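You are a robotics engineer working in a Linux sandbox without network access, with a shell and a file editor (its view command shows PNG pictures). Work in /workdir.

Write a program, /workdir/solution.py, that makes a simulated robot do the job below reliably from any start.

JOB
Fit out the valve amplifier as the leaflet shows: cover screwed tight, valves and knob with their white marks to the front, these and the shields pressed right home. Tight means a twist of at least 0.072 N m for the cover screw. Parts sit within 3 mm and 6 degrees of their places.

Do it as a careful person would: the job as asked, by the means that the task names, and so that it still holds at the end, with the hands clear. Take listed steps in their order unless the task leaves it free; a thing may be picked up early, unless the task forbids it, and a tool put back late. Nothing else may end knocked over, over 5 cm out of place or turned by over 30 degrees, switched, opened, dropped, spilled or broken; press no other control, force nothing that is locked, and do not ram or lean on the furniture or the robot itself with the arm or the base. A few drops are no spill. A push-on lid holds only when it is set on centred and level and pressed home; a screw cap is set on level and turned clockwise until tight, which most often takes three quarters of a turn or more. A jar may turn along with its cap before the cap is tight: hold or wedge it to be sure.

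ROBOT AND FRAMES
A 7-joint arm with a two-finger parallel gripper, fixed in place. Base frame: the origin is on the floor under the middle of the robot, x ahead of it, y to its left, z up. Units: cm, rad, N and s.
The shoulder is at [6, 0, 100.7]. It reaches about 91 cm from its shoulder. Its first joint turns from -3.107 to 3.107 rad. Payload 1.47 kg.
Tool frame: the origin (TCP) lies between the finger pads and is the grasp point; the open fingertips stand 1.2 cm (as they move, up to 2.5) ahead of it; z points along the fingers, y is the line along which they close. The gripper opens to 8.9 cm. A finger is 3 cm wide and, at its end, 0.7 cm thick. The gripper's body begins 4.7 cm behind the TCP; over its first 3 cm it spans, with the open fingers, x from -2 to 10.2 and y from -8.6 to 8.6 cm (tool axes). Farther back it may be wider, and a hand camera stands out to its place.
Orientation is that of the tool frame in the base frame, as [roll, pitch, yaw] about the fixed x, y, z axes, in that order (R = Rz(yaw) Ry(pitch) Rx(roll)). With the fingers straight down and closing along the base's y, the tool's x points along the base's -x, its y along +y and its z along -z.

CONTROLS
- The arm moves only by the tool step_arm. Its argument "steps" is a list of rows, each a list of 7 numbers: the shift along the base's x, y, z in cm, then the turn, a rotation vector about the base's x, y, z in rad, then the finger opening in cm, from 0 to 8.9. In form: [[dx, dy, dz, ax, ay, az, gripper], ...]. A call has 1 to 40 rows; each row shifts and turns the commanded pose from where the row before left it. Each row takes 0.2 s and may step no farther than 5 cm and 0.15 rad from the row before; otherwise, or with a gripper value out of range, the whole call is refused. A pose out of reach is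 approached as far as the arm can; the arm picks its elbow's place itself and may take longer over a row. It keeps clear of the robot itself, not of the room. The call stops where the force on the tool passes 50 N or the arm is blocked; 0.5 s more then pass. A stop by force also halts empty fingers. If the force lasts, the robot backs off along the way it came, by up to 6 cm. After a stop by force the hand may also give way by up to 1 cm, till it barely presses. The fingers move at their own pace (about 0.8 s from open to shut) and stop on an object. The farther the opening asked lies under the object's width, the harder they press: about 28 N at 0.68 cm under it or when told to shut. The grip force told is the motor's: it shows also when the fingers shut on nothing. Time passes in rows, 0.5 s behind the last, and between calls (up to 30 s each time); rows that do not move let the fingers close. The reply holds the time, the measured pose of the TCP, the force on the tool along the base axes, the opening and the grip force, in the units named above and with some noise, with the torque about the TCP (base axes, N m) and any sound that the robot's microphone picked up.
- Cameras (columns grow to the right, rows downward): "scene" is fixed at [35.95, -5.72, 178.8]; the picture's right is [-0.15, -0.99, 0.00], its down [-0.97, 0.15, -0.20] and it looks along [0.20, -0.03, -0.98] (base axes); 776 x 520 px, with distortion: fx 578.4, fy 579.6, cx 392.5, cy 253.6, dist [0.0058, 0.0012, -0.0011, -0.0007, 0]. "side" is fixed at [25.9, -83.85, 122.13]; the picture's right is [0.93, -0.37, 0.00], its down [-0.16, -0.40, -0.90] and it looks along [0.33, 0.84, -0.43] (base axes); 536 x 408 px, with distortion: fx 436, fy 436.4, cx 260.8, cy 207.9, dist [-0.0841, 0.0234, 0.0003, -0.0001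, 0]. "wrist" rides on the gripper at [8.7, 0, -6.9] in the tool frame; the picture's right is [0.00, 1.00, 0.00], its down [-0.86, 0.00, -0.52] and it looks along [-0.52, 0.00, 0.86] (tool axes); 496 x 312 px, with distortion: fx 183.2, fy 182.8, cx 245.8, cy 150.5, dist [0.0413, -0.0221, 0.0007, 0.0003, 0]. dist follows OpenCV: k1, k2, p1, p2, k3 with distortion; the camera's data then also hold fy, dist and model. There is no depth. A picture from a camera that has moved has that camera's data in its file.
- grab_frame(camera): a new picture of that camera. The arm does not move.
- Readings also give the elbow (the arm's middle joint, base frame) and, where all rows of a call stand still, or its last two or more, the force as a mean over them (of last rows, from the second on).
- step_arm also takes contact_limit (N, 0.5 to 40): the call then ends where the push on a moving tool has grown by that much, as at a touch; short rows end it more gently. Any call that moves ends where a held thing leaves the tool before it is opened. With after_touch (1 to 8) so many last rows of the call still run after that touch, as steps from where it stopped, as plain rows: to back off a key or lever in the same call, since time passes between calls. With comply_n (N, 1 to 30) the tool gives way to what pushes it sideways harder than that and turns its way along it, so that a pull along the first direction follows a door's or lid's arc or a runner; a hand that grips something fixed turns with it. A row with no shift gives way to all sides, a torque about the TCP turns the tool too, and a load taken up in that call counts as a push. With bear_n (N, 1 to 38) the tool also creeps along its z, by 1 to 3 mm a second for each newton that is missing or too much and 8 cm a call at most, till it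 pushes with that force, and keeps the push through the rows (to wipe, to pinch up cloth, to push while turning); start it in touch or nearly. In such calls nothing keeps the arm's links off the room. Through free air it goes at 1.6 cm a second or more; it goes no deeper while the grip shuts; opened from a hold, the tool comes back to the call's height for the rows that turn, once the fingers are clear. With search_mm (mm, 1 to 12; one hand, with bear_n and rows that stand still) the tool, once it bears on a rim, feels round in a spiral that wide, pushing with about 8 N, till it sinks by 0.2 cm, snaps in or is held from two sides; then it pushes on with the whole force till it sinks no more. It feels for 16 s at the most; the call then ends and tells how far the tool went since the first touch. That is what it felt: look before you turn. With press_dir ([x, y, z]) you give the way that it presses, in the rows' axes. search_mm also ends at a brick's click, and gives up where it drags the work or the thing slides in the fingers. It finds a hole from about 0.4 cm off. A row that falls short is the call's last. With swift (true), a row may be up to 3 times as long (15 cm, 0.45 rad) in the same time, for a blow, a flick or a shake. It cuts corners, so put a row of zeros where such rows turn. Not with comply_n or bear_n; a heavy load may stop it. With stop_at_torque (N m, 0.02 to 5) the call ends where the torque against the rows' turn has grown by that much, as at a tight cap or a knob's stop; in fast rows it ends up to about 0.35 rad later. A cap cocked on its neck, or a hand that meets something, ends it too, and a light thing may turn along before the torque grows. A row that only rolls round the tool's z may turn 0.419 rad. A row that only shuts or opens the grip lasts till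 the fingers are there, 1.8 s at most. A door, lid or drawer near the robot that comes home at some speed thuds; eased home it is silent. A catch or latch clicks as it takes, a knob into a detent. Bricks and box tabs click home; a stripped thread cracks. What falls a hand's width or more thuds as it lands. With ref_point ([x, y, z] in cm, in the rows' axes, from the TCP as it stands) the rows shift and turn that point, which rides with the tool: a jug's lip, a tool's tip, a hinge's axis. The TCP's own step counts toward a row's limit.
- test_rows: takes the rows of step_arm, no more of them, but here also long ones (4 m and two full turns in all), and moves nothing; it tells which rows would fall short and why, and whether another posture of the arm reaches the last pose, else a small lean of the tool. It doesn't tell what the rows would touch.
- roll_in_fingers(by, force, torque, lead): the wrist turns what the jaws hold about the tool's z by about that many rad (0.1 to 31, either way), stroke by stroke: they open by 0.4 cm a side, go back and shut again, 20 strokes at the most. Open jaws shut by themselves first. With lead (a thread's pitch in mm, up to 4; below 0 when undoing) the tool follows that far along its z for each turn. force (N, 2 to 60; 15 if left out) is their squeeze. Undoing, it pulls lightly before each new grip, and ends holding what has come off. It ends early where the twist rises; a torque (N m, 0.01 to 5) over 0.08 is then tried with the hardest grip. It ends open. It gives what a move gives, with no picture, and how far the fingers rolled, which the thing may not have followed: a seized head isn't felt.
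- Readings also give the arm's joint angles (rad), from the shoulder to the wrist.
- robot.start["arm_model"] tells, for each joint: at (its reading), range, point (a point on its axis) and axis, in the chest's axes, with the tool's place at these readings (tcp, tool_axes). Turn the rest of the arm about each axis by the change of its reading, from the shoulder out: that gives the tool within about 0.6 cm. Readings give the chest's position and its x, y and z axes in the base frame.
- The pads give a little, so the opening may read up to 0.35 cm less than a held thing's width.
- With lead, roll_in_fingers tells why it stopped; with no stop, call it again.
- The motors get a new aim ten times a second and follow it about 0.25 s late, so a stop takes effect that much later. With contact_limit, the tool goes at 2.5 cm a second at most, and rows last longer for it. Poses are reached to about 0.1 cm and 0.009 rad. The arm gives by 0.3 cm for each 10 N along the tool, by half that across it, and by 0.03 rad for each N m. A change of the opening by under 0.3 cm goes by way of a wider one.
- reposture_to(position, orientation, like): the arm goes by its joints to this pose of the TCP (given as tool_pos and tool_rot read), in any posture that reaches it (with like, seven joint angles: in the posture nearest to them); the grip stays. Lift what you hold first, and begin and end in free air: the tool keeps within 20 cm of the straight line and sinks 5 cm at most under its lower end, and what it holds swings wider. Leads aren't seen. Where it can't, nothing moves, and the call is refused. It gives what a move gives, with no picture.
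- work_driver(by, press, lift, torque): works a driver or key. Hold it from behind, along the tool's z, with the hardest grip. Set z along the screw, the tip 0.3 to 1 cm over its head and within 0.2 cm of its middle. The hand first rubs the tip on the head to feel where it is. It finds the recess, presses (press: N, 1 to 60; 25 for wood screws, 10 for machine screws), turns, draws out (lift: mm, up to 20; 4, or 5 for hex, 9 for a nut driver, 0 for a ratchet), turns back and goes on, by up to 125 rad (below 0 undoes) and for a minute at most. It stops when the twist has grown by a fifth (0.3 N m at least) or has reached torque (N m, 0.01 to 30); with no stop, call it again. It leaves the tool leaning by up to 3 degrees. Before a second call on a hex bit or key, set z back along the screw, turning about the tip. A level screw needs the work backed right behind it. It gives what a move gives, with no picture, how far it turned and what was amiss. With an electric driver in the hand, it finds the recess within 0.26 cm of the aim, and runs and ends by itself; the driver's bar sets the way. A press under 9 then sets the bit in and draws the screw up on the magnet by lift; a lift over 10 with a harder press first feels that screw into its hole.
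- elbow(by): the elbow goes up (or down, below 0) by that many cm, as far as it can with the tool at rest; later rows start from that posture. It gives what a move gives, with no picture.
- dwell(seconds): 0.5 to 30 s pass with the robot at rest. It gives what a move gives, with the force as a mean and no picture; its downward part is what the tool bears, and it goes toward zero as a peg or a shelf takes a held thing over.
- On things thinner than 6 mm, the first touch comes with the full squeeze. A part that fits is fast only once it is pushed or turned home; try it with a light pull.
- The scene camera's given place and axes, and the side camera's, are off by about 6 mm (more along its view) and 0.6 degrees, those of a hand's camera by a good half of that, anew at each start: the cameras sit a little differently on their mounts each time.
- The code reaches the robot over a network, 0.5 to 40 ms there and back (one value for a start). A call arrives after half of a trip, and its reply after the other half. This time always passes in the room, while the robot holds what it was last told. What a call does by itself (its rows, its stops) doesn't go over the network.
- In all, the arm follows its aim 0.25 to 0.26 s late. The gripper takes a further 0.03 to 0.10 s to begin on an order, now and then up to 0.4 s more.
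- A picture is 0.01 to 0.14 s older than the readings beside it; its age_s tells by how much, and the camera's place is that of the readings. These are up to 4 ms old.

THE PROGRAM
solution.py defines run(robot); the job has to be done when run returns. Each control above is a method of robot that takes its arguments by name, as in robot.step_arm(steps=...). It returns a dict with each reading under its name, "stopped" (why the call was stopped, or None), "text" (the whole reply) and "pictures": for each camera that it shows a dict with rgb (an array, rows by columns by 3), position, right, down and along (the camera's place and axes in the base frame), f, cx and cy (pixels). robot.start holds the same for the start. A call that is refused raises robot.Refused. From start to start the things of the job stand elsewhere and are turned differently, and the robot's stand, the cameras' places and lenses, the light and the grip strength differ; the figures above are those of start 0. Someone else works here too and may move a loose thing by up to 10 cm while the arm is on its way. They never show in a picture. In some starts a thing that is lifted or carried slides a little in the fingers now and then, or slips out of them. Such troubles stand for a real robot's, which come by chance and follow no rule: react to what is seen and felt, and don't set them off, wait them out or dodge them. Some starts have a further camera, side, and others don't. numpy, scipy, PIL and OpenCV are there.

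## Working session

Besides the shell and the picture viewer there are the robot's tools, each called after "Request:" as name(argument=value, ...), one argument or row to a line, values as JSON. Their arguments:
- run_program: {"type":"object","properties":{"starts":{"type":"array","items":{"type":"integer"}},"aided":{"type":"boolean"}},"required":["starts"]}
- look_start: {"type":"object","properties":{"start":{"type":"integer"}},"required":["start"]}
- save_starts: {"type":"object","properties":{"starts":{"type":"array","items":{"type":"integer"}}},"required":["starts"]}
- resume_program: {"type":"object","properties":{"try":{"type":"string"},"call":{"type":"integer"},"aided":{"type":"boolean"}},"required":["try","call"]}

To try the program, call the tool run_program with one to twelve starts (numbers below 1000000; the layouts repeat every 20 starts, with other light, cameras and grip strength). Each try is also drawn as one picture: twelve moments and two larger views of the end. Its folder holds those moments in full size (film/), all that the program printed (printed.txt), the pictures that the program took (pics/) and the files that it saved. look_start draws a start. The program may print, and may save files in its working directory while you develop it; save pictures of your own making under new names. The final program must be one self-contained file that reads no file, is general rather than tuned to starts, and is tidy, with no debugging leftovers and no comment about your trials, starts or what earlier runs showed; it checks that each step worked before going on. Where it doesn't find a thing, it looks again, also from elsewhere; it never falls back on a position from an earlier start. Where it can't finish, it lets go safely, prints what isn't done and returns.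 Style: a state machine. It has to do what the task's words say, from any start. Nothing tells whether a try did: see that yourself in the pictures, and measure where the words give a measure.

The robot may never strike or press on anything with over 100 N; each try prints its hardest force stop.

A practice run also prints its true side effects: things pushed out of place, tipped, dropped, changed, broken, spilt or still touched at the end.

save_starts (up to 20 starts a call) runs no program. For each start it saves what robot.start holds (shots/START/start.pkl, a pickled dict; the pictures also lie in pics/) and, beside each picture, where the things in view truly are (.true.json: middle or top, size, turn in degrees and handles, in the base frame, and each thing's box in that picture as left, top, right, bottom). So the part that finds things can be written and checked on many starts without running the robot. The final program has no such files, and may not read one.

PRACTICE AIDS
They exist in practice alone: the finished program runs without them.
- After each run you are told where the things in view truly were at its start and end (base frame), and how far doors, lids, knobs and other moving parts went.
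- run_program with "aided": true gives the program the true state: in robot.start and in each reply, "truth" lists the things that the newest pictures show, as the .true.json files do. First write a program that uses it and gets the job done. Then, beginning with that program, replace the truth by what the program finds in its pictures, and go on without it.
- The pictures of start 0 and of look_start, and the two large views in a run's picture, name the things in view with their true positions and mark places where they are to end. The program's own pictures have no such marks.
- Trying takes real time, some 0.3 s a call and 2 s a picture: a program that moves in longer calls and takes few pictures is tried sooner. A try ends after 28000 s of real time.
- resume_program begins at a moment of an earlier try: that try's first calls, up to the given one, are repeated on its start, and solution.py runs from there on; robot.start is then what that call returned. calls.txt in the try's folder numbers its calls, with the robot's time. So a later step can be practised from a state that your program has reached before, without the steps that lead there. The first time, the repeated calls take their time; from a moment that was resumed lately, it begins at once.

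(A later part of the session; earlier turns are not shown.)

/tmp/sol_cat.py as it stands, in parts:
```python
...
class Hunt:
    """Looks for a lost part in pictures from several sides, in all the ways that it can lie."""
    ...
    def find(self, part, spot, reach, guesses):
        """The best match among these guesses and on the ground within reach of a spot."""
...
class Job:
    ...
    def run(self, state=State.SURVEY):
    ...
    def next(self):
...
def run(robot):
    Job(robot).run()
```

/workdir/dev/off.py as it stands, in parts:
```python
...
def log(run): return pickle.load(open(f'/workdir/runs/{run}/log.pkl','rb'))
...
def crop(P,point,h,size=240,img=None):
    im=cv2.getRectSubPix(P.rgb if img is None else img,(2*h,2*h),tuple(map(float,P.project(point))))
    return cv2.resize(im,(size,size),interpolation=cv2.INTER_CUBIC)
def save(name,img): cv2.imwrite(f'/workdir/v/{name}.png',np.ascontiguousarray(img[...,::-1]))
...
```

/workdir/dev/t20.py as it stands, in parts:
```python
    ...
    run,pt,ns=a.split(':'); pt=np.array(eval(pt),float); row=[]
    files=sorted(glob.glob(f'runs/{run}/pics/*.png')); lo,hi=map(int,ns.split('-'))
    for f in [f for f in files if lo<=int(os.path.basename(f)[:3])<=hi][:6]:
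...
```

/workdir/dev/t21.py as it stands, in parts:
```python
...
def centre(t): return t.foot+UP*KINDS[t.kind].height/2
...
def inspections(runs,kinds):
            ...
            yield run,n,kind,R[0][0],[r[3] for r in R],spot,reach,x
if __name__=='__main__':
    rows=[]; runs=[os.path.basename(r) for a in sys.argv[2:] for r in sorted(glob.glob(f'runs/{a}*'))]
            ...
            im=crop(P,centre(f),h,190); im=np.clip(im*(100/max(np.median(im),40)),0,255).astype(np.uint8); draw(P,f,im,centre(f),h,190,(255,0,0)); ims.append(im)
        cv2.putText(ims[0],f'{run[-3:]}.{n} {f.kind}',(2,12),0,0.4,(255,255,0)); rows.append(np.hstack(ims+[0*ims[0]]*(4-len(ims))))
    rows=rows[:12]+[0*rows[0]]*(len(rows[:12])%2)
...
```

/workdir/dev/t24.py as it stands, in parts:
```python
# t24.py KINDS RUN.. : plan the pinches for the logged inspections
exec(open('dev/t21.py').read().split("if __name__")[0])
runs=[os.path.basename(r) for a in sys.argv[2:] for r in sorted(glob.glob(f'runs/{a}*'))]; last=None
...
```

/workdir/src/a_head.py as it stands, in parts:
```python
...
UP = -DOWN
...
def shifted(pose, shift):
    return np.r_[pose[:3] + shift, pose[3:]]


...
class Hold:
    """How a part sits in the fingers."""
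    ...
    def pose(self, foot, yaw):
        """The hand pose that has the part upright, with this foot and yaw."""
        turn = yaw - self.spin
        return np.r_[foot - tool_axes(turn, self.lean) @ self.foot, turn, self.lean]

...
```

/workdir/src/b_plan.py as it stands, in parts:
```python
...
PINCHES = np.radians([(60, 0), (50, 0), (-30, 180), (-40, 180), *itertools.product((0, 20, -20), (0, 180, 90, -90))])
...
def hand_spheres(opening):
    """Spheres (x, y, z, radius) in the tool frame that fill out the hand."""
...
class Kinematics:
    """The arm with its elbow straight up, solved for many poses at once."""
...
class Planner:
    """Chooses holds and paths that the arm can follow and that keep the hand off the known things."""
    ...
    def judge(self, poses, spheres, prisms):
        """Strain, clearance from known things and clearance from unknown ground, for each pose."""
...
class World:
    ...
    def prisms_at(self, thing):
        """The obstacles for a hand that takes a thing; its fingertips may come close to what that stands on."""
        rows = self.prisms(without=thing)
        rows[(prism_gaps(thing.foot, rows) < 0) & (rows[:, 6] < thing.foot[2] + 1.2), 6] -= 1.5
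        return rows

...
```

Request:
run_program(
  starts=[160,161,162,163,165,166,168,170,172,174],
  aided=true,
)

```text
start 160: the program ran to its end; ended at 1127 s after 632 calls; force stops 0; side effects: none; picture: runs/046_start160/film.png
truly, at the start (base frame, cm): amplifier chassis middle [53.8, -8.0, 78.5], turned -90.0 degrees; transformer cover middle [52.6, -36.4, 75.6], turned -88.0 degrees; cover screw middle [62.6, -36.9, 75.6], turned 164.0 degrees; cover screw middle [61.6, -40.3, 75.6], turned 164.0 degrees; volume knob middle [52.9, -27.6, 73.9], turned -50.0 degrees; rectifier valve middle [65.8, 16.9, 79.5], turned -141.0 degrees; driver valve middle [53.3, 23.3, 78.6], turned 159.0 degrees; driver valve middle [57.8, 16.3, 78.6], turned -126.0 degrees; power valve middle [61.3, 23.8, 80.4], turned 144.0 degrees; power valve middle [69.3, 24.3, 80.4], turned -161.0 degrees; valve shield middle [44.2, -31.2, 77.1], turned 180.0 degrees; valve shield middle [45.7, -41.5, 77.1], turned 179.0 degrees; cross screwdriver middle [74.1, -4.0, 74.5], turned -79.0 degrees; electric cross screwdriver middle [72.3, -36.3, 88.9], turned -113.0 degrees; way bar (green end pushed in: it drives in; red: o middle [71.9, -36.1, 83.8], slid to 0.5 (shut -0.5, open 0.5); valve rack middle [61.5, 20.2, 74.3], turned -86.0 degrees
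truly, at the end (base frame, cm): amplifier chassis middle [53.8, -8.0, 78.5], turned -90.0 degrees; transformer cover middle [49.2, -33.2, 75.8], turned 65.0 degrees; cover screw middle [62.6, -36.9, 75.6], turned 164.0 degrees; cover screw middle [61.6, -40.3, 75.6], turned 164.0 degrees; volume knob middle [47.2, -8.0, 79.9], turned -91.0 degrees; rectifier valve middle [53.6, -8.0, 82.9], turned 180.0 degrees; driver valve middle [47.8, -14.8, 81.9], turned 180.0 degrees; driver valve middle [47.8, -1.2, 81.8], turned 180.0 degrees; power valve middle [61.3, 23.8, 80.4], turned 144.0 degrees; power valve middle [69.2, 24.3, 80.4], turned -161.0 degrees; valve shield middle [47.8, -14.8, 82.9], turned 53.0 degrees; valve shield middle [45.2, -25.9, 75.1], turned -115.0 degrees
truly, parts that move: way bar (green end pushed in: it drives in; red: o slides from -5 (shut) to 5 (open) mm: 5 at the start, 5 to 5 on the way, 5 at the end; electric cross screwdriver shaft turns from 0 (shut) to 360 (open) degrees: -0 at the start, -0 to -0 on the way, -0 at the end
carry: the cover is not in the fingers
grasp: the hand touched something on its way to the cover on its side
grasp: the hand touched something on its way to the cover on its side
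grasp: the hand touched something on its way to the cover on its side
grasp: the hand touched something on its way to the cover on its side
grasp: the hand touched something on its way to the cover on its side
grasp: the hand touched something on its way to the cover on its side
grasp: the hand touched something on its way to the cover on its side
grasp: the hand touched something on its way to the cover on its side
grasp: the hand touched something on its way to the cover on its side
SKIPPED cover
carry: the knob is not in the fingers
carry: the shield is not in the fingers
carry: the shield is not in the fingers
inspect: the hand has no room at the lying shield
inspect: the hand has no room at the lying shield
inspect: the hand has no room at the lying shield
inspect: the hand has no room at the lying shield
inspect: the hand has no room at the lying shield
inspect: the hand has no room at the lying shield
inspect: the hand has no room at the lying shield
inspect: the hand has no room at the lying shield
inspect: the hand has no room at the lying shield
SKIPPED left shield
The amplifier is fitted out.

start 161: the program ran to its end; ended at 1465 s after 893 calls; force stops 0; side effects: triode shield on the floor; triode shield on the floor; picture: runs/046_start161/film.png
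truly, at the start (base frame, cm): amplifier chassis middle [43.8, 2.0, 78.5], turned -90.0 degrees; transformer cover middle [45.4, -25.3, 75.6], turned -81.0 degrees; cover screw middle [55.7, -26.3, 75.6], turned -175.0 degrees; cover screw middle [56.1, -29.9, 75.6], turned -175.0 degrees; volume knob middle [55.1, -17.1, 73.9], turned -27.0 degrees; rectifier valve middle [50.3, 23.1, 79.5], turned -147.0 degrees; driver valve middle [38.5, 30.7, 78.6], turned 153.0 degrees; driver valve middle [42.3, 23.4, 78.6], turned -132.0 degrees; power valve middle [46.5, 30.5, 80.4], turned 138.0 degrees; power valve middle [54.5, 30.2, 80.4], turned -167.0 degrees; valve shield middle [35.5, -17.4, 77.1], turned 31.0 degrees; valve shield middle [37.1, -24.9, 77.1], turned 152.0 degrees; cross screwdriver middle [61.3, 9.7, 74.5], turned -86.0 degrees; valve rack middle [46.4, 26.9, 74.3], turned -92.0 degrees; amplifier leaflet middle [77.9, 5.5, 86.3], turned -90.0 degrees; electric cross screwdriver middle [64.0, -27.0, 88.9], turned -91.0 degrees
truly, at the end (base frame, cm): amplifier chassis middle [43.8, 2.0, 78.5], turned -90.0 degrees; transformer cover middle [50.4, 1.9, 81.4], turned 90.0 degrees; cover screw middle [55.7, -26.3, 75.6], turned -175.0 degrees; cover screw middle [56.1, -29.9, 75.6], turned -175.0 degrees; volume knob middle [37.2, 2.0, 79.9], turned -90.0 degrees; rectifier valve middle [43.6, 2.0, 82.8], turned 180.0 degrees; driver valve middle [37.8, 8.8, 81.9], turned 180.0 degrees; driver valve middle [37.8, -4.8, 81.9], turned 180.0 degrees; power valve middle [46.5, 30.5, 80.4], turned 138.0 degrees; power valve middle [54.5, 30.2, 80.4], turned -167.0 degrees; valve shield middle [36.0, -60.1, 2.1], turned -106.0 degrees; valve shield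 middle [10.9, -31.7, 2.1], turned -95.0 degrees; electric cross screwdriver middle [64.0, -27.0, 88.9], turned -91.0 degrees; cover screw block middle [55.9, -28.1, 74.2], turned -85.0 degrees; way bar (green end pushed in: it drives in; red: o middle [63.5, -27.0, 83.8], slid to 0.5 (shut -0.5, open 0.5)
truly, parts that move: way bar (green end pushed in: it drives in; red: o slides from -5 (shut) to 5 (open) mm: 5 at the start, 5 to 5 on the way, 5 at the end; electric cross screwdriver shaft turns from 0 (shut) to 360 (open) degrees: -0 at the start, -0 to -0 on the way, -0 at the end
carry: the cover is not in the fingers
carry: the knob is not in the fingers
carry: the shield is not in the fingers
inspect: the lost shield is not found
inspect: the lost shield is not found
grasp: the lying shield is not in the fingers
inspect: the lost shield is not found
grasp: the lying shield is not in the fingers
inspect: the lost shield is not found
grasp: the lying shield is not in the fingers
inspect: the lost shield is not found
grasp: the lying shield is not in the fingers
SKIPPED right shield
carry: the shield is not in the fingers
inspect: the lost shield is not found
inspect: the lost shield is not found
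inspect: the lost shield is not found
inspect: the lost shield is not found
inspect: the lost shield is not found
inspect: the lost shield is not found
inspect: the lost shield is not found
inspect: the lost shield is not found
inspect: the lost shield is not found
SKIPPED left shield
The amplifier is fitted out.

start 162: the program ran to its end; ended at 1306 s after 808 calls; force stops 0; side effects: none; picture: runs/046_start162/film.png
truly, at the start (base frame, cm): amplifier chassis middle [63.8, 7.0, 78.5], turned -90.0 degrees; transformer cover middle [65.7, -20.1, 75.6], turned -88.0 degrees; cover screw middle [74.9, -19.0, 75.6], turned -180.0 degrees; cover screw middle [74.9, -22.6, 75.6], turned -180.0 degrees; volume knob middle [82.0, -7.8, 73.9], turned -10.0 degrees; rectifier valve middle [67.1, 27.9, 79.5], turned -137.0 degrees; driver valve middle [54.2, 33.4, 78.6], turned 163.0 degrees; driver valve middle [59.1, 26.9, 78.6], turned -122.0 degrees; power valve middle [62.1, 34.5, 80.4], turned 148.0 degrees; power valve middle [70.0, 35.6, 80.4], turned -157.0 degrees; valve shield middle [56.0, -14.8, 77.1], turned 48.0 degrees; valve shield middle [54.3, -25.4, 77.1], turned -154.0 degrees; cover screw block middle [74.9, -20.8, 74.2], turned -90.0 degrees; electric cross screwdriver middle [83.5, -17.8, 88.9], turned -86.0 degrees; way bar (green end pushed in: it drives in; red: o middle [83.0, -17.8, 83.8], slid to 0.5 (shut -0.5, open 0.5)
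truly, at the end (base frame, cm): amplifier chassis middle [63.8, 7.0, 78.5], turned -90.0 degrees; transformer cover middle [70.5, 7.0, 81.4], turned -89.0 degrees; cover screw middle [74.9, -19.0, 75.6], turned -180.0 degrees; cover screw middle [74.9, -22.6, 75.6], turned -180.0 degrees; volume knob middle [57.2, 7.0, 79.9], turned -90.0 degrees; rectifier valve middle [63.6, 7.0, 82.9], turned 180.0 degrees; driver valve middle [57.7, 0.2, 81.9], turned 180.0 degrees; driver valve middle [57.8, 13.8, 81.8], turned 180.0 degrees; power valve middle [62.1, 34.5, 80.4], turned 148.0 degrees; power valve middle [70.0, 35.6, 80.4], turned -157.0 degrees; valve shield middle [63.3, 3.1, 80.9], turned 105.0 degrees; valve shield middle [57.8, 0.2, 83.0], turned 61.0 degrees
truly, parts that move: way bar (green end pushed in: it drives in; red: o slides from -5 (shut) to 5 (open) mm: 5 at the start, 5 to 5 on the way, 5 at the end; electric cross screwdriver shaft turns from 0 (shut) to 360 (open) degrees: -0 at the start, -0 to -0 on the way, -0 at the end
carry: the cover is not in the fingers
carry: the knob is not in the fingers
carry: the shield is not in the fingers
carry: the shield is not in the fingers
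inspect: the lost shield is not found
inspect: the lost shield is not found
inspect: the lost shield is not found
inspect: the lost shield is not found
inspect: the lost shield is not found
grasp: the lying shield is not in the fingers
inspect: the lost shield is not found
grasp: the lying shield is not in the fingers
inspect: the hand has no room at the lying shield
SKIPPED left shield
The amplifier is fitted out.

start 163: the program ran to its end; ended at 1429 s after 830 calls; force stops 0; side effects: triode shield on the floor; picture: runs/046_start163/film.png
truly, at the start (base frame, cm): amplifier chassis middle [53.8, -3.0, 78.5], turned -90.0 degrees; transformer cover middle [53.9, -26.8, 75.6], turned -83.0 degrees; cover screw middle [62.2, -30.3, 75.6], turned -143.0 degrees; cover screw middle [64.4, -33.2, 75.6], turned -143.0 degrees; volume knob middle [65.4, -23.4, 73.9], turned -55.0 degrees; rectifier valve middle [69.3, 20.9, 79.5], turned -128.0 degrees; driver valve middle [55.7, 24.4, 78.6], turned 172.0 degrees; driver valve middle [61.6, 18.6, 78.6], turned -113.0 degrees; power valve middle [63.4, 26.7, 80.4], turned 157.0 degrees; power valve middle [71.0, 29.0, 80.4], turned -148.0 degrees; valve shield middle [43.3, -25.2, 77.1], turned -178.0 degrees; valve shield middle [47.5, -37.1, 77.1], turned -165.0 degrees; electric cross screwdriver middle [62.7, 43.5, 88.9], turned -90.0 degrees; woofer screw middle [52.3, 38.1, 75.6], turned 180.0 degrees; valve rack middle [64.4, 23.2, 74.3], turned -73.0 degrees; way bar (green end pushed in: it drives in; red: o middle [62.2, 43.5, 83.8], slid to 0.5 (shut -0.5, open 0.5)
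truly, at the end (base frame, cm): amplifier chassis middle [53.8, -3.0, 78.5], turned -90.0 degrees; transformer cover middle [60.4, -3.0, 81.4], turned 90.0 degrees; cover screw middle [62.2, -30.3, 75.6], turned -143.0 degrees; cover screw middle [64.4, -33.2, 75.6], turned -143.0 degrees; volume knob middle [47.2, -3.0, 79.9], turned -89.0 degrees; rectifier valve middle [53.6, -3.0, 82.8], turned 180.0 degrees; driver valve middle [47.8, 3.8, 81.9], turned 180.0 degrees; driver valve middle [47.7, -9.8, 81.9], turned 180.0 degrees; power valve middle [63.4, 26.7, 80.4], turned 157.0 degrees; power valve middle [71.0, 29.0, 80.4], turned -148.0 degrees; valve shield middle [25.8, 16.3, 4.1], turned 14.0 degrees; valve shield middle [47.8, -9.8, 82.9], turned 77.0 degrees
truly, parts that move: way bar (green end pushed in: it drives in; red: o slides from -5 (shut) to 5 (open) mm: 5 at the start, 5 to 5 on the way, 5 at the end; electric cross screwdriver shaft turns from 0 (shut) to 360 (open) degrees: -0 at the start, -0 to -0 on the way, -0 at the end
carry: the cover is not in the fingers
carry: the knob is not in the fingers
carry: the shield is not in the fingers
carry: the shield is not in the fingers
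carry: the shield is not in the fingers
inspect: the lost shield is not found
inspect: the lost shield is not found
inspect: the lost shield is not found
inspect: the lost shield is not found
inspect: the lost shield is not found
inspect: the lost shield is not found
grasp: the lying shield is not in the fingers
grasp: the lying shield is not in the fingers
grasp: the lying shield is not in the fingers
SKIPPED left shield
The amplifier is fitted out.

start 165: the program ran to its end; ended at 968 s after 572 calls; force stops 0; side effects: none; picture: runs/046_start165/film.png
truly, at the start (base frame, cm): amplifier chassis middle [53.8, -3.0, 78.5], turned -90.0 degrees; transformer cover middle [53.1, -28.1, 75.6], turned -96.0 degrees; volume knob middle [73.3, -17.8, 73.9], turned 21.0 degrees; rectifier valve middle [63.1, 19.8, 79.5], turned -144.0 degrees; driver valve middle [51.0, 26.8, 78.6], turned 156.0 degrees; driver valve middle [55.1, 19.7, 78.6], turned -129.0 degrees; power valve middle [59.0, 26.9, 80.4], turned 141.0 degrees; power valve middle [67.0, 27.1, 80.4], turned -164.0 degrees; valve shield middle [44.0, -24.0, 77.1], turned 176.0 degrees; valve shield middle [45.4, -31.5, 77.1], turned -159.0 degrees; electric cross screwdriver middle [72.7, -26.6, 88.9], turned -87.0 degrees; way bar (green end pushed in: it drives in; red: o middle [72.2, -26.6, 83.8], slid to 0.5 (shut -0.5, open 0.5); cover screw block middle [64.4, -31.6, 74.2], turned -99.0 degrees; electric cross screwdriver shaft middle [72.8, -26.6, 78.5], turned to -0.0 degrees (shut 0.0, open 360.0); blue screwdriver block middle [72.8, -26.6, 76.5], turned -87.0 degrees; cross screwdriver middle [67.4, 4.7, 74.5], turned -91.0 degrees
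truly, at the end (base frame, cm): amplifier chassis middle [53.8, -3.0, 78.5], turned -90.0 degrees; transformer cover middle [60.4, -3.0, 81.4], turned -90.0 degrees; volume knob middle [47.2, -3.0, 79.9], turned -92.0 degrees; rectifier valve middle [53.5, -3.0, 82.9], turned 180.0 degrees; driver valve middle [47.7, -9.8, 81.9], turned 180.0 degrees; driver valve middle [47.8, 3.8, 81.9], turned 180.0 degrees; power valve middle [59.0, 26.9, 80.4], turned 141.0 degrees; power valve middle [67.0, 27.1, 80.4], turned -164.0 degrees; valve shield middle [53.7, 2.5, 80.9], turned 137.0 degrees; valve shield middle [47.8, -9.8, 82.9], turned 104.0 degrees; cross screwdriver middle [45.0, 41.0, 74.5], turned -90.0 degrees; woofer screw middle [52.3, 38.1, 75.6], turned 180.0 degrees; woofer screw middle [52.3, 41.7, 75.6], turned 180.0 degrees; valve rack middle [59.0, 23.3, 74.3], turned -89.0 degrees; electric cross screwdriver middle [62.7, 43.5, 88.9], turned -90.0 degrees; woofer screw middle [52.3, 45.3, 75.6], turned 180.0 degrees
truly, parts that move: way bar (green end pushed in: it drives in; red: o slides from -5 (shut) to 5 (open) mm: 5 at the start, 5 to 5 on the way, 5 at the end; electric cross screwdriver shaft turns from 0 (shut) to 360 (open) degrees: -0 at the start, -0 to -0 on the way, -0 at the end
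carry: the cover is not in the fingers
carry: the knob is not in the fingers
carry: the shield is not in the fingers
carry: the shield is not in the fingers
grasp: the upturned shield is not in the fingers
inspect: the lost shield is not found
inspect: the lost shield is not found
grasp: the upturned shield is not in the fingers
inspect: the lost shield is not found
tumble: something is in the way of the upturned shield
tumble: something is in the way of the upturned shield
tumble: something is in the way of the upturned shield
tumble: something is in the way of the upturned shield
SKIPPED left shield
Not done: fit the left shield

start 166: the program ran to its end; ended at 1005 s after 594 calls; force stops 0; side effects: none; picture: runs/046_start166/film.png
truly, at the start (base frame, cm): amplifier chassis middle [43.8, -13.0, 78.5], turned -90.0 degrees; transformer cover middle [45.8, -41.2, 75.6], turned -89.0 degrees; volume knob middle [48.2, -31.8, 73.9], turned -14.0 degrees; rectifier valve middle [55.8, 9.2, 79.5], turned -146.0 degrees; driver valve middle [44.0, 16.7, 78.6], turned 154.0 degrees; driver valve middle [47.8, 9.4, 78.6], turned -131.0 degrees; power valve middle [51.9, 16.5, 80.4], turned 139.0 degrees; power valve middle [59.9, 16.2, 80.4], turned -166.0 degrees; valve shield middle [37.6, -32.9, 77.1], turned -167.0 degrees; valve shield middle [35.2, -44.7, 77.1], turned 155.0 degrees; electric cross screwdriver middle [62.0, -31.7, 88.9], turned -77.0 degrees; way bar (green end pushed in: it drives in; red: o middle [61.5, -31.8, 83.8], slid to 0.5 (shut -0.5, open 0.5); cross screwdriver middle [63.4, -6.2, 74.5], turned -113.0 degrees; electric cross screwdriver shaft middle [62.0, -31.6, 78.5], turned to -0.0 degrees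 (shut 0.0, open 360.0); blue screwdriver block middle [62.1, -31.6, 76.5], turned -77.0 degrees; valve rack middle [51.9, 12.9, 74.3], turned -91.0 degrees
truly, at the end (base frame, cm): amplifier chassis middle [43.8, -13.0, 78.5], turned -90.0 degrees; transformer cover middle [50.6, -12.7, 81.4], turned 92.0 degrees; cover screw middle [58.2, -42.0, 75.6], turned -163.0 degrees; volume knob middle [41.5, -29.9, 74.3], turned -8.0 degrees; rectifier valve middle [43.6, -13.0, 82.8], turned 180.0 degrees; driver valve middle [37.8, -19.8, 81.8], turned 180.0 degrees; driver valve middle [37.7, -6.2, 81.9], turned 180.0 degrees; power valve middle [51.9, 16.5, 80.4], turned 139.0 degrees; power valve middle [59.9, 16.2, 80.4], turned -166.0 degrees; valve shield middle [43.4, -18.7, 80.9], turned -139.0 degrees; valve shield middle [37.8, -19.8, 82.9], turned -57.0 degrees; electric cross screwdriver middle [62.0, -31.7, 88.9], turned -77.0 degrees; way bar (green end pushed in: it drives in; red: o middle [61.5, -31.8, 83.8], slid to 0.5 (shut -0.5, open 0.5); valve rack middle [51.9, 12.9, 74.3], turned -91.0 degrees; cross screwdriver middle [63.4, -6.2, 74.5], turned -113.0 degrees; electric cross screwdriver shaft middle [62.0, -31.6, 78.5], turned to -0.0 degrees (shut 0.0, open 360.0)
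truly, parts that move: way bar (green end pushed in: it drives in; red: o slides from -5 (shut) to 5 (open) mm: 5 at the start, 5 to 5 on the way, 5 at the end; electric cross screwdriver shaft turns from 0 (shut) to 360 (open) degrees: -0 at the start, -0 to -0 on the way, -0 at the end
carry: the cover is not in the fingers
carry: the knob is not in the fingers
inspect: the hand has no room at the lying knob
inspect: the hand has no room at the lying knob
inspect: the hand has no room at the lying knob
inspect: the hand has no room at the lying knob
inspect: the hand has no room at the lying knob
inspect: the hand has no room at the upturned knob
inspect: the hand has no room at the lying knob
inspect: the hand has no room at the lying knob
inspect: the hand has no room at the lying knob
SKIPPED knob
carry: the shield is not in the fingers
carry: the shield is not in the fingers
inspect: the hand has no room at the lying shield
grasp: the hand touched something on its way to the lying shield
inspect: the hand has no room at the lying shield
grasp: the hand touched something on its way to the lying shield
inspect: the hand has no room at the lying shield
grasp: the hand touched something on its way to the lying shield
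grasp: the hand touched something on its way to the lying shield
inspect: the hand has no room at the lying shield
inspect: the hand has no room at the lying shield
SKIPPED left shield
The amplifier is fitted out.

start 168: the program ran to its end; ended at 583 s after 380 calls; force stops 0; side effects: none; picture: runs/046_start168/film.png
truly, at the start (base frame, cm): amplifier chassis middle [63.8, -3.0, 78.5], turned -90.0 degrees; transformer cover middle [64.4, -29.2, 75.6], turned -95.0 degrees; cover screw middle [71.5, -34.3, 75.6], turned 175.0 degrees; cover screw middle [71.1, -37.9, 75.6], turned 175.0 degrees; volume knob middle [73.9, -22.5, 73.9], turned -22.0 degrees; rectifier valve middle [68.1, 18.7, 79.5], turned -147.0 degrees; driver valve middle [56.3, 26.2, 78.6], turned 153.0 degrees; driver valve middle [60.1, 18.9, 78.6], turned -132.0 degrees; power valve middle [64.3, 26.0, 80.4], turned 138.0 degrees; power valve middle [72.3, 25.7, 80.4], turned -167.0 degrees; valve shield middle [56.3, -23.1, 77.1], turned 174.0 degrees; valve shield middle [55.5, -33.8, 77.1], turned 164.0 degrees; valve rack middle [64.2, 22.4, 74.3], turned -92.0 degrees; cross screwdriver middle [55.0, 41.0, 74.5], turned -90.0 degrees; woofer screw middle [62.3, 38.1, 75.6], turned 180.0 degrees; woofer screw middle [62.3, 41.7, 75.6], turned 180.0 degrees
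truly, at the end (base frame, cm): amplifier chassis middle [63.8, -3.0, 78.5], turned -90.0 degrees; transformer cover middle [70.4, -3.1, 81.4], turned -90.0 degrees; cover screw middle [71.5, -34.3, 75.6], turned 175.0 degrees; cover screw middle [71.1, -37.9, 75.6], turned 175.0 degrees; volume knob middle [57.2, -3.0, 79.9], turned -91.0 degrees; rectifier valve middle [63.6, -3.0, 82.8], turned 180.0 degrees; driver valve middle [57.7, -9.8, 81.8], turned 180.0 degrees; driver valve middle [57.7, 3.8, 81.9], turned 180.0 degrees; power valve middle [64.3, 26.0, 80.4], turned 138.0 degrees; power valve middle [72.3, 25.7, 80.4], turned -167.0 degrees; valve shield middle [57.8, 3.8, 82.9], turned 22.0 degrees; valve shield middle [57.8, -9.8, 82.9], turned -27.0 degrees
truly, parts that move: way bar (green end pushed in: it drives in; red: o slides from -5 (shut) to 5 (open) mm: 5 at the start, 5 to 5 on the way, 5 at the end; electric cross screwdriver shaft turns from 0 (shut) to 360 (open) degrees: -0 at the start, -0 to -0 on the way, -0 at the end
carry: the cover is not in the fingers
carry: the knob is not in the fingers
carry: the shield is not in the fingers
carry: the shield is not in the fingers
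The amplifier is fitted out.

start 170: the program ran to its end; ended at 1337 s after 759 calls; force stops 0; side effects: triode shield on the floor; picture: runs/046_start170/film.png
truly, at the start (base frame, cm): amplifier chassis middle [63.8, -8.0, 78.5], turned -90.0 degrees; transformer cover middle [64.4, -31.6, 75.6], turned 88.0 degrees; volume knob middle [71.4, -32.1, 73.9], turned -8.0 degrees; rectifier valve middle [73.9, 13.9, 79.5], turned -166.0 degrees; driver valve middle [65.3, 25.0, 78.6], turned 134.0 degrees; driver valve middle [66.4, 16.8, 78.6], turned -151.0 degrees; power valve middle [72.7, 22.1, 80.4], turned 119.0 degrees; power valve middle [80.2, 19.2, 80.4], turned 174.0 degrees; valve shield middle [54.9, -30.7, 77.1], turned 170.0 degrees; valve shield middle [55.6, -38.3, 77.1], turned -141.0 degrees
truly, at the end (base frame, cm): amplifier chassis middle [63.8, -8.0, 78.5], turned -90.0 degrees; transformer cover middle [70.5, -7.9, 81.4], turned -90.0 degrees; volume knob middle [57.2, -8.0, 79.9], turned -90.0 degrees; rectifier valve middle [63.6, -8.0, 82.9], turned 180.0 degrees; driver valve middle [57.7, -14.8, 81.9], turned 180.0 degrees; driver valve middle [57.7, -1.2, 81.8], turned 180.0 degrees; power valve middle [72.7, 22.1, 80.4], turned 119.0 degrees; power valve middle [80.2, 19.2, 80.4], turned 174.0 degrees; valve shield middle [57.8, -14.8, 82.9], turned 130.0 degrees; valve shield middle [30.8, -44.0, 2.1], turned -137.0 degrees; cross screwdriver middle [55.0, 36.0, 74.5], turned -90.0 degrees
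truly, parts that move: way bar (green end pushed in: it drives in; red: o slides from -5 (shut) to 5 (open) mm: 5 at the start, 5 to 5 on the way, 5 at the end; electric cross screwdriver shaft turns from 0 (shut) to 360 (open) degrees: -0 at the start, -0 to -0 on the way, -0 at the end
carry: the cover is not in the fingers
grasp: the knob is not in the fingers
carry: the knob is not in the fingers
carry: the shield is not in the fingers
locate: no shield is found
locate: no shield is found
inspect: the lost shield is not found
grasp: the lying shield is not in the fingers
grasp: the lying shield is not in the fingers
grasp: the lying shield is not in the fingers
inspect: the hand has no room at the lying shield
inspect: the lost shield is not found
inspect: the lost shield is not found
inspect: the lost shield is not found
SKIPPED left shield
The amplifier is fitted out.

start 172: the program ran to its end; ended at 2077 s after 1273 calls; force stops 0; side effects: triode shield on the floor; triode shield on the floor; picture: runs/046_start172/film.png
truly, at the start (base frame, cm): amplifier chassis middle [58.8, -8.0, 78.5], turned -90.0 degrees; transformer cover middle [59.8, -30.9, 75.6], turned -84.0 degrees; volume knob middle [69.8, -28.4, 73.9], turned -50.0 degrees; rectifier valve middle [61.0, 13.0, 79.5], turned -150.0 degrees; driver valve middle [49.6, 21.1, 78.6], turned 150.0 degrees; driver valve middle [53.0, 13.6, 78.6], turned -135.0 degrees; power valve middle [57.6, 20.5, 80.4], turned 135.0 degrees; power valve middle [65.5, 19.8, 80.4], turned -170.0 degrees; valve shield middle [50.4, -27.2, 77.1], turned 166.0 degrees; valve shield middle [51.4, -34.4, 77.1], turned 162.0 degrees; electric cross screwdriver middle [67.7, 38.5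, 88.9], turned -90.0 degrees; cross screwdriver middle [50.0, 36.0, 74.5], turned -90.0 degrees; way bar (green end pushed in: it drives in; red: o middle [67.2, 38.5, 83.8], slid to 0.5 (shut -0.5, open 0.5); woofer screw middle [57.3, 36.7, 75.6], turned -180.0 degrees; woofer screw middle [57.3, 33.1, 75.6], turned 180.0 degrees; woofer screw middle [57.3, 40.3, 75.6], turned 180.0 degrees
truly, at the end (base frame, cm): amplifier chassis middle [58.8, -8.0, 78.5], turned -90.0 degrees; transformer cover middle [55.1, -32.5, 75.8], turned -95.0 degrees; volume knob middle [52.2, -8.0, 79.9], turned -88.0 degrees; rectifier valve middle [58.6, -8.0, 82.8], turned -180.0 degrees; driver valve middle [52.8, -14.8, 81.9], turned 180.0 degrees; driver valve middle [52.7, -1.2, 81.8], turned -180.0 degrees; power valve middle [57.6, 20.5, 80.4], turned 135.0 degrees; power valve middle [65.5, 19.8, 80.4], turned -170.0 degrees; valve shield middle [28.3, -48.4, 2.1], turned -43.0 degrees; valve shield middle [31.2, -25.5, 2.1], turned -109.0 degrees; valve rack middle [57.3, 16.9, 74.3], turned -95.0 degrees
truly, parts that move: way bar (green end pushed in: it drives in; red: o slides from -5 (shut) to 5 (open) mm: 5 at the start, 5 to 5 on the way, 5 at the end; electric cross screwdriver shaft turns from 0 (shut) to 360 (open) degrees: -0 at the start, -0 to -0 on the way, -0 at the end
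carry: the cover is not in the fingers
inspect: the hand has no room at the cover on its side
inspect: the hand has no room at the cover on its side
inspect: the hand has no room at the cover on its side
inspect: the hand has no room at the cover on its side
inspect: the hand has no room at the cover on its side
inspect: the hand has no room at the cover on its side
inspect: the hand has no room at the cover on its side
inspect: the hand has no room at the cover on its side
inspect: the hand has no room at the cover on its side
SKIPPED cover
carry: the knob is not in the fingers
carry: the shield is not in the fingers
inspect: the lost shield is not found
inspect: the lost shield is not found
inspect: the lost shield is not found
inspect: the lost shield is not found
inspect: the lost shield is not found
grasp: the upturned shield is not in the fingers
grasp: the lying shield is not in the fingers
inspect: the lost shield is not found
inspect: the lost shield is not found
SKIPPED right shield
carry: the shield is not in the fingers
inspect: the lost shield is not found
inspect: the lost shield is not found
inspect: the lost shield is not found
inspect: the lost shield is not found
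inspect: the lost shield is not found
inspect: the lost shield is not found
inspect: the lost shield is not found
inspect: the lost shield is not found
inspect: the lost shield is not found
SKIPPED left shield
The amplifier is fitted out.

start 174: the program ran to its end; ended at 1818 s after 875 calls; force stops 0; side effects: none; picture: runs/046_start174/film.png
truly, at the start (base frame, cm): amplifier chassis middle [53.8, -8.0, 78.5], turned -90.0 degrees; transformer cover middle [55.4, -37.5, 75.6], turned -77.0 degrees; cover screw middle [63.7, -37.9, 75.6], turned -177.0 degrees; cover screw middle [63.9, -41.5, 75.6], turned -177.0 degrees; volume knob middle [55.0, -27.9, 73.9], turned 160.0 degrees; rectifier valve middle [67.0, 13.3, 79.5], turned -151.0 degrees; driver valve middle [55.8, 21.8, 78.6], turned 149.0 degrees; driver valve middle [59.0, 14.2, 78.6], turned -136.0 degrees; power valve middle [63.8, 20.9, 80.4], turned 134.0 degrees; power valve middle [71.7, 20.1, 80.4], turned -171.0 degrees; valve shield middle [47.3, -27.4, 77.1], turned 180.0 degrees; valve shield middle [47.6, -40.1, 77.1], turned 172.0 degrees; electric cross screwdriver middle [62.7, 38.5, 88.9], turned -90.0 degrees; woofer screw middle [52.3, 33.1, 75.6], turned 180.0 degrees; way bar (green end pushed in: it drives in; red: o middle [62.2, 38.5, 83.8], slid to 0.5 (shut -0.5, open 0.5); cross screwdriver middle [45.0, 36.0, 74.5], turned -90.0 degrees
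truly, at the end (base frame, cm): amplifier chassis middle [53.8, -8.0, 78.5], turned -90.0 degrees; transformer cover middle [67.6, -34.4, 76.8], turned 104.0 degrees; cover screw middle [63.5, -38.3, 75.6], turned -176.0 degrees; cover screw middle [63.7, -41.9, 75.6], turned -176.0 degrees; volume knob middle [47.2, -8.0, 79.9], turned -93.0 degrees; rectifier valve middle [53.5, -8.1, 82.9], turned 180.0 degrees; driver valve middle [47.8, -14.8, 81.9], turned 180.0 degrees; driver valve middle [47.7, -1.2, 81.9], turned 180.0 degrees; power valve middle [63.8, 20.9, 80.4], turned 134.0 degrees; power valve middle [71.7, 20.1, 80.4], turned -171.0 degrees; valve shield middle [53.6, -14.6, 80.9], turned -136.0 degrees; valve shield middle [47.8, -14.8, 82.9], turned -104.0 degrees
truly, parts that move: way bar (green end pushed in: it drives in; red: o slides from -5 (shut) to 5 (open) mm: 5 at the start, 5 to 5 on the way, 5 at the end; electric cross screwdriver shaft turns from 0 (shut) to 360 (open) degrees: -0 at the start, -0 to -0 on the way, -0 at the end
carry: the cover is not in the fingers
inspect: the lost cover is not found
inspect: the lost cover is not found
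inspect: the lost cover is not found
inspect: the hand has no room at the cover on its side
inspect: the lost cover is not found
inspect: the hand has no room at the cover on its side
inspect: the lost cover is not found
inspect: the lost cover is not found
inspect: the lost cover is not found
SKIPPED cover
carry: the knob is not in the fingers
carry: the shield is not in the fingers
carry: the shield is not in the fingers
grasp: the hand touched something on its way to the lying shield
grasp: the hand touched something on its way to the lying shield
grasp: the hand touched something on its way to the lying shield
grasp: the hand touched something on its way to the lying shield
grasp: the hand touched something on its way to the lying shield
grasp: the hand touched something on its way to the lying shield
grasp: the hand touched something on its way to the lying shield
grasp: the hand touched something on its way to the lying shield
grasp: the hand touched something on its way to the lying shield
SKIPPED left shield
The amplifier is fitted out.
```

```bash
cd /workdir; cat > dev/t25.py <<'EOF'
# t25.py RUN:kind[:nth-from-start].. : the first inspection at which the part is near the spot, for the last loss
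exec(open('dev/t21.py').read().split("if __name__")[0])
rows=[]
for a in sys.argv[1:]:
    run,kind,*n0=a.split(':'); run=os.path.basename(glob.glob(f'runs/{run}')[0])
    L=list(inspections([run],[kind])); xs=[r[7] for r in L if r[7] and r[7]['tilt']>3]; xe=xs[-1]
    r=next(r for r in L if math.dist(r[5][:2],xe['centre'][:2])<6 and r[1]>=int((n0 or [0])[0]) and (not r[7] or math.dist(r[7]['centre'],xe['centre'])<2 or r[7]['tilt']<3))
    _,n,kind,w,Ps,spot,reach,x=r; f=Hunt(Ps,w).find(kind,spot,reach,[])
    print(run,n,xe['centre'],xe['tilt'],'found',f.kind,centre(f),round(f.score,1))
    h={'cover':60,'shield':55,'knob':40,'screw':14}[kind]; ims=[]
    for P in Ps:
        im=crop(P,np.array(xe['centre']),h,250); im=np.clip(im*(100/max(np.median(im),50)),0,255).astype(np.uint8); ims.append(im)
    cv2.putText(ims[0],f'{run[-3:]}.{n}',(2,12),0,0.4,(255,255,0)); rows.append(np.hstack(ims+[0*ims[0]]*(4-len(ims))))
save('crops',np.vstack(rows))
EOF
python3 dev/t25.py 046_start160:cover 046_start172:cover 046_start174:cover 046_start166:knob; grep -E -A3 "INSPECT" runs/046_start160/trace.txt | cut -c1-200 | head -12
```

```text
046_start160 33 [49.2, -33.2, 75.8] 90 found cover on its side [ 49.21 -33.21  75.75] 23.2
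046_start172 26 [55.1, -32.5, 75.8] 90 found cover on its side [ 55.08 -32.48  75.74] 22.4
046_start174 24 [67.6, -34.4, 76.8] 127 found cover on its side [ 66.42 -34.58  75.81] 6.9
046_start166 79 [41.5, -29.9, 74.3] 86 found lying knob [ 41.53 -29.92  74.29] 9.3
  INSPECT spot [ 51.96 -28.46  74.75] 7.0 -> cover on its side [ 49.21 -33.21  72.95] yaw 65 s=23.2 err [ 0.01 -0.01 -0.05] tilt 90 yaw 65.0 cpu 7.2
#41 t=83.9 inspect cover
  INSPECT spot [ 49.21 -33.21  72.95] 3.5 -> cover on its side [ 49.21 -33.21  72.95] yaw 65 s=28.9 err [ 0.01 -0.01 -0.05] tilt 90 yaw 65.0 cpu 2.3
   hold [-1.53 -0.    6.61] lean -30.0 spin 180.0
#50 t=107.7 grasp cover
      #52 step_arm {'contact_limit': 4.0} t=112.1 p=[47.33, -37.51, 78.47] F=[1.1, -0.6, 1.5] gap=7.01 gf=0.1 ['stopped in row 14: the force on the tool changed by as much as was asked; the commanded 
--
  INSPECT spot [ 51.05 -29.46  72.95] 7.0 -> cover on its side [ 49.15 -33.21  72.95] yaw 66 s=27.7 err [-0.05 -0.01 -0.05] tilt 90 yaw 65.0 cpu 7.1
   hold [-1.53 -0.    6.61] lean -30.0 spin 180.0
#66 t=146.2 grasp cover
      #68 step_arm {'contact_limit': 4.0} t=150.4 p=[47.29, -37.54, 78.45] F=[-0.3, -0.1, 0.1] gap=6.99 gf=0.0 ['stopped in row 14: the force on the tool changed by as much as was asked; the commanded
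--
```

View /workdir/v/crops.png

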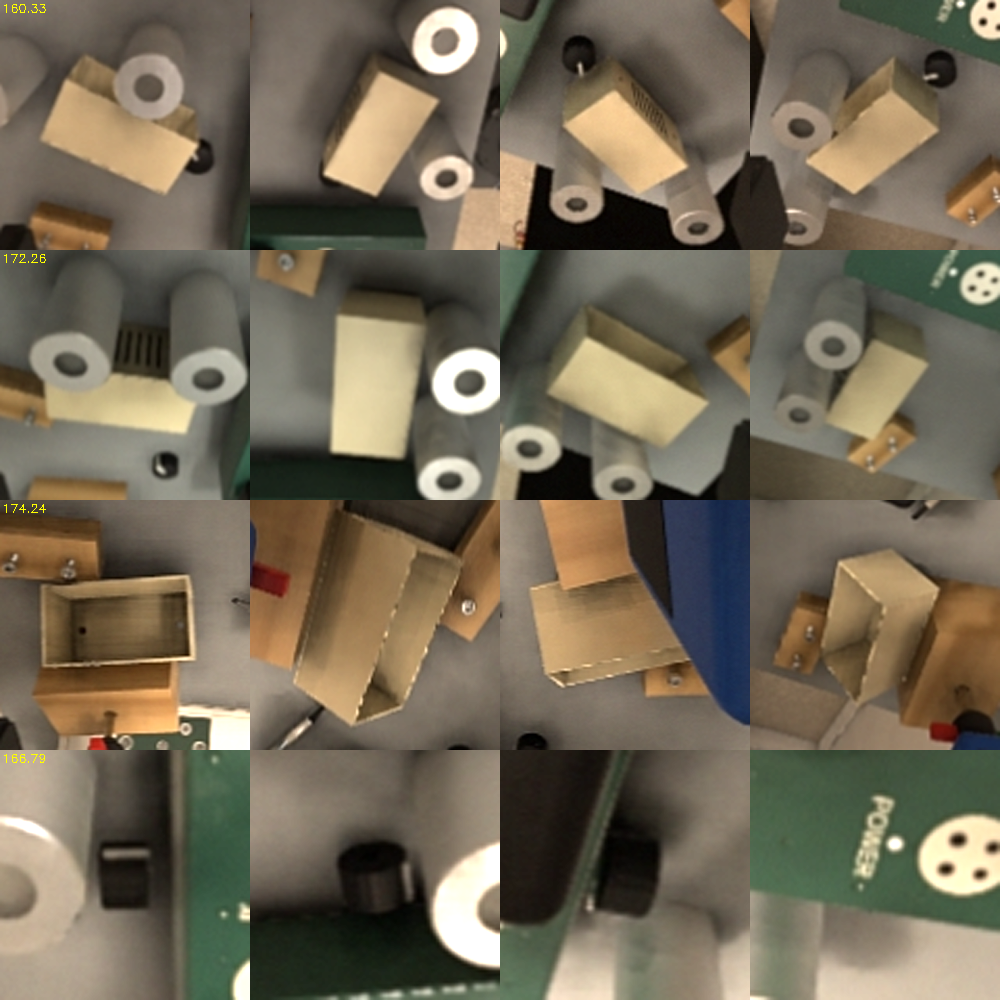

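```bash
cd /workdir; python3 dev/t25.py 046_start162:shield:330 046_start165:shield:330 046_start166:shield:400 046_start174:shield:600; for s in 162 165 166 174; do echo == $s; awk '/carry left shield/{f=1} f' runs/046_start$s/trace.txt | grep -E "INSPECT|SEEK|^[a-z]|hold|stopped" | cut -c1-190 | head -9; done
```

```text
046_start162 388 [63.3, 3.1, 80.9] 90 found lying shield [69.55 15.71 80.93] 6.4
046_start165 357 [48.0, -0.1, 84.4] 156 found lying shield [47.19 -4.87 80.84] 4.6
046_start166 458 [43.4, -18.7, 80.9] 90 found lying shield [ 43.4  -18.67  80.84] 18.0
046_start174 717 [53.6, -14.6, 80.9] 90 found lying shield [ 53.57 -14.55  80.91] 18.4
== 162
== 165
== 166
== 174
```

View /workdir/v/crops.png

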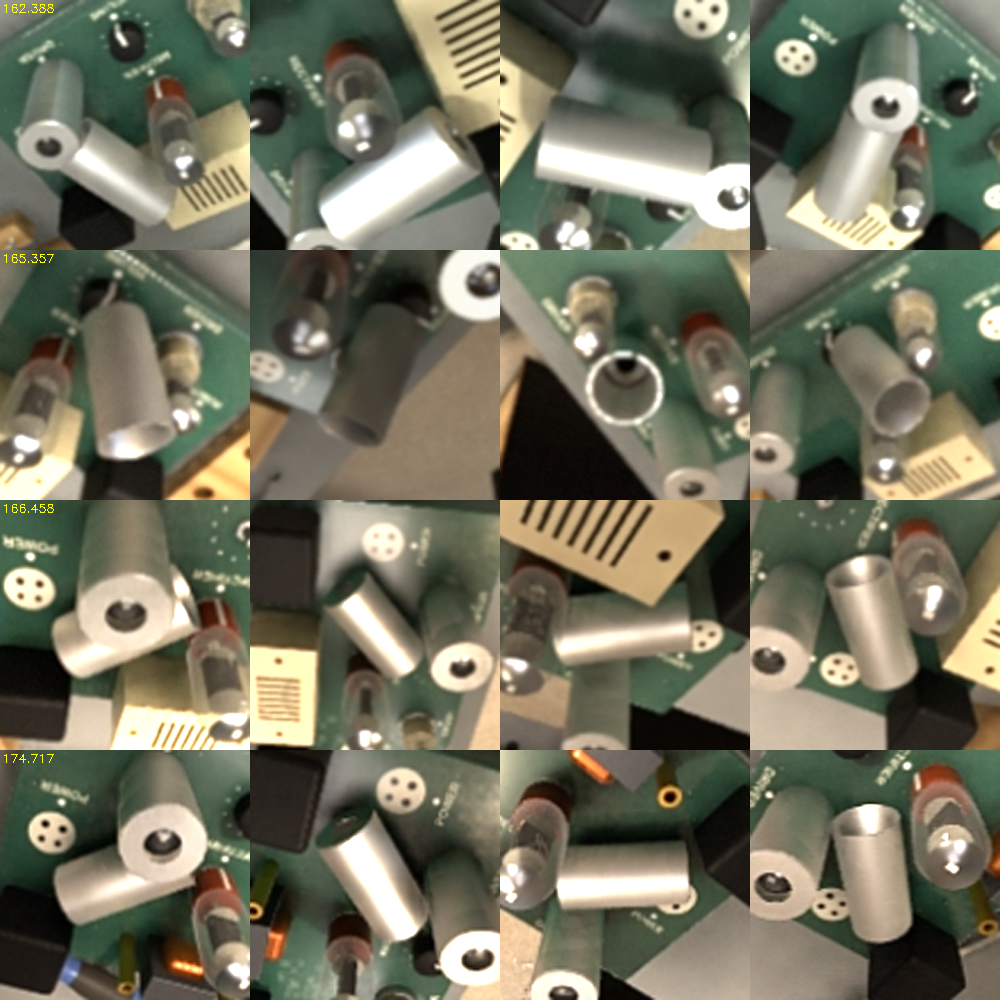

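```bash
cd /workdir; for s in 166 174; do echo == $s; awk '/grasp left shield/{f=1} f' runs/046_start$s/trace.txt | grep -E "INSPECT|^[a-z]|hold|stopped" | cut -c1-150 | head -14; done; cat > /tmp/t.py <<'EOF'
exec(open('dev/t21.py').read().split("if __name__")[0])
for run,n0 in (('046_start166',458),('046_start174',717)):
    r=next(r for r in inspections([run],['shield']) if r[1]>=n0)
    _,n,kind,w,Ps,spot,reach,x=r; f=Hunt(Ps,w).find(kind,spot,reach,[])
    pl=Planner(Kinematics(log(run)['start']),w); pr=w.prisms_at(f); print(run,f.foot,math.degrees(f.yaw))
    for pinch in PINCHES:
        h=Hold.pinch(f.kind,*pinch); p=h.pose(f.foot,f.yaw); sp=hand_spheres(h.opening)
        st,gap,unk,_=pl.judge(np.array([shifted(p,UP*z) for z in (0,1.5,3,5,8)]),sp,pr)
        print(np.degrees(pinch).round(),'strain',st.max().round(1),'gap',gap)
EOF
python3 /tmp/t.py
```

```text
== 166
   hold [0.82 0.   6.96] lean -7.0 spin 50.0
carry: the shield is not in the fingers
  INSPECT spot [ 43.99 -19.14  78.74] 6.300000000000001 -> lying shield [ 43.4  -18.67  78.74] yaw 132 s=18.0 err [-0.    0.03 -0.06] tilt 90 yaw -139
inspect: the hand has no room at the lying shield
  INSPECT spot [ 44.43 -19.55  78.74] 6.300000000000001 -> lying shield [ 43.32 -18.68  78.74] yaw 131 s=15.5 err [-0.08  0.02 -0.06] tilt 90 yaw -139
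   hold [-1.68 -0.    4.58] lean -30.0 spin 180.0
      #481 step_arm {'contact_limit': 4.0} t=800.6 p=[45.67, -21.5, 84.85] F=[0.0, -0.3, -0.4] gap=5.59 gf=0.0 ['stopped in row 8: the force on the to
grasp: the hand touched something on its way to the lying shield
  INSPECT spot [ 44.35 -19.72  78.74] 6.300000000000001 -> lying shield [ 43.36 -18.65  78.74] yaw -48 s=11.9 err [-0.04  0.05 -0.06] tilt 90 yaw -139
inspect: the hand has no room at the lying shield
  INSPECT spot [ 44.35 -19.72  78.74] 6.300000000000001 -> lying shield [ 43.36 -18.73  78.74] yaw 130 s=17.5 err [-0.04 -0.03 -0.06] tilt 90 yaw -139
   hold [-1.68 -0.    4.58] lean -30.0 spin 180.0
      #515 step_arm {'contact_limit': 4.0} t=858.4 p=[45.79, -21.54, 83.2] F=[0.4, 0.1, -0.5] gap=5.55 gf=0.4 ['stopped in row 12: the force on the to
grasp: the hand touched something on its way to the lying shield
== 174
   hold [-0.05 -0.    6.95] lean 0.0 spin 60.0
carry: the shield is not in the fingers
  INSPECT spot [ 53.85 -14.35  78.81] 6.300000000000001 -> lying shield [ 53.57 -14.55  78.81] yaw 134 s=18.4 err [-0.03  0.05  0.01] tilt 90 yaw -136
   hold [-1.68 -0.    4.58] lean -30.0 spin 180.0
      #728 step_arm {'contact_limit': 4.0} t=1528.3 p=[56.12, -17.16, 84.04] F=[-1.4, 1.9, -0.9] gap=5.56 gf=0.1 ['stopped in row 11: the force on the
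grasp: the hand touched something on its way to the lying shield
  INSPECT spot [ 54.16 -14.62  78.81] 6.300000000000001 -> lying shield [ 53.56 -14.54  78.81] yaw 133 s=16.0 err [-0.04  0.06  0.01] tilt 90 yaw -136
   hold [-1.68 -0.    4.58] lean -30.0 spin 180.0
      #747 step_arm {'contact_limit': 4.0} t=1563.6 p=[56.09, -17.03, 83.85] F=[-0.7, 1.8, -0.8] gap=5.61 gf=0.1 ['stopped in row 11: the force on the
grasp: the hand touched something on its way to the lying shield
  INSPECT spot [ 54.11 -14.79  78.81] 6.300000000000001 -> lying shield [ 53.52 -14.59  78.81] yaw 133 s=14.1 err [-0.08  0.01  0.01] tilt 90 yaw -136
   hold [0.  0.  2.7] lean 0.0 spin 180.0
      #765 step_arm {'contact_limit': 4.0} t=1602.7 p=[53.67, -14.45, 82.21] F=[1.6, -0.3, 1.2] gap=5.6 gf=0.1 ['stopped in row 14: the force on the t
grasp: the hand touched something on its way to the lying shield
046_start166 [ 43.4  -18.67  78.74] 132.12233695360672
[60.  0.] strain 1.4 gap [-2.25 -2.25 -2.25 -1.56  0.54]
[50.  0.] strain 1.5 gap [-1.46 -1.   -0.09  0.69  2.8 ]
[-30. 180.] strain 0.0 gap [-0.25 -0.25  0.04  1.16  3.23]
[-40. 180.] strain 0.0 gap [-0.28 -0.28  0.23  0.92  3.23]
[0. 0.] strain 0.9 gap [-0.76 -0.76 -0.6  -0.49  0.51]
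[  0. 180.] strain 0.1 gap [-0.76 -0.76 -0.6  -0.49  0.51]
[ 0. 90.] strain 0.2 gap [-1.22 -0.75 -0.49  0.42  0.77]
[  0. -90.] strain 0.2 gap [-1.22 -0.75 -0.49  0.42  0.77]
[20.  0.] strain 1.3 gap [-1.26 -0.38  0.16  0.19  1.2 ]
[ 20. 180.] strain 1.5 gap [-2.85 -2.01 -1.51 -0.7   0.42]
[20. 90.] strain 0.2 gap [-1.86 -0.36 -0.17  0.75  1.16]
[ 20. -90.] strain 0.0 gap [-2.71 -1.66 -0.54 -0.35  0.42]
[-20.   0.] strain 1.5 gap [-2.85 -2.01 -1.51 -0.7   0.42]
[-20. 180.] strain 0.0 gap [-1.26 -0.38  0.16  0.19  1.2 ]
[-20.  90.] strain 0.0 gap [-2.71 -1.66 -0.54 -0.35  0.42]
[-20. -90.] strain 0.2 gap [-1.86 -0.36 -0.17  0.75  1.16]
046_start174 [ 53.57 -14.55  78.81] 134.131802154422
[60.  0.] strain 2.7 gap [-1.45 -0.69 -0.69 -0.23  1.67]
[50.  0.] strain 1.6 gap [-0.47 -0.15  0.58  1.74  3.84]
[-30. 180.] strain 0.0 gap [-0.03  0.35  0.64  1.51  3.83]
[-40. 180.] strain 0.3 gap [-0.2   0.18  0.59  1.76  3.85]
[0. 0.] strain 0.5 gap [-0.01  0.08  0.08  0.09  0.82]
[  0. 180.] strain 0.0 gap [-0.01  0.08  0.08  0.09  0.82]
[ 0. 90.] strain 0.0 gap [-1.6  -1.21 -0.77  0.38  1.18]
[  0. -90.] strain 0.0 gap [-1.6  -1.21 -0.77  0.38  1.18]
[20.  0.] strain 1.0 gap [-0.85  0.23  0.7   0.75  1.62]
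[ 20. 180.] strain 1.1 gap [-2.04 -1.57 -1.35 -0.7   0.81]
[20. 90.] strain 0.3 gap [-1.86 -0.5  -0.5  -0.22  1.1 ]
[ 20. -90.] strain 0.0 gap [-1.86 -1.45 -0.83 -0.01  0.79]
[-20.   0.] strain 1.1 gap [-2.04 -1.57 -1.35 -0.7   0.81]
[-20. 180.] strain 0.0 gap [-0.85  0.23  0.7   0.75  1.62]
[-20.  90.] strain 0.0 gap [-1.86 -1.45 -0.83 -0.01  0.79]
[-20. -90.] strain 0.3 gap [-1.86 -0.5  -0.5  -0.22  1.1 ]
```

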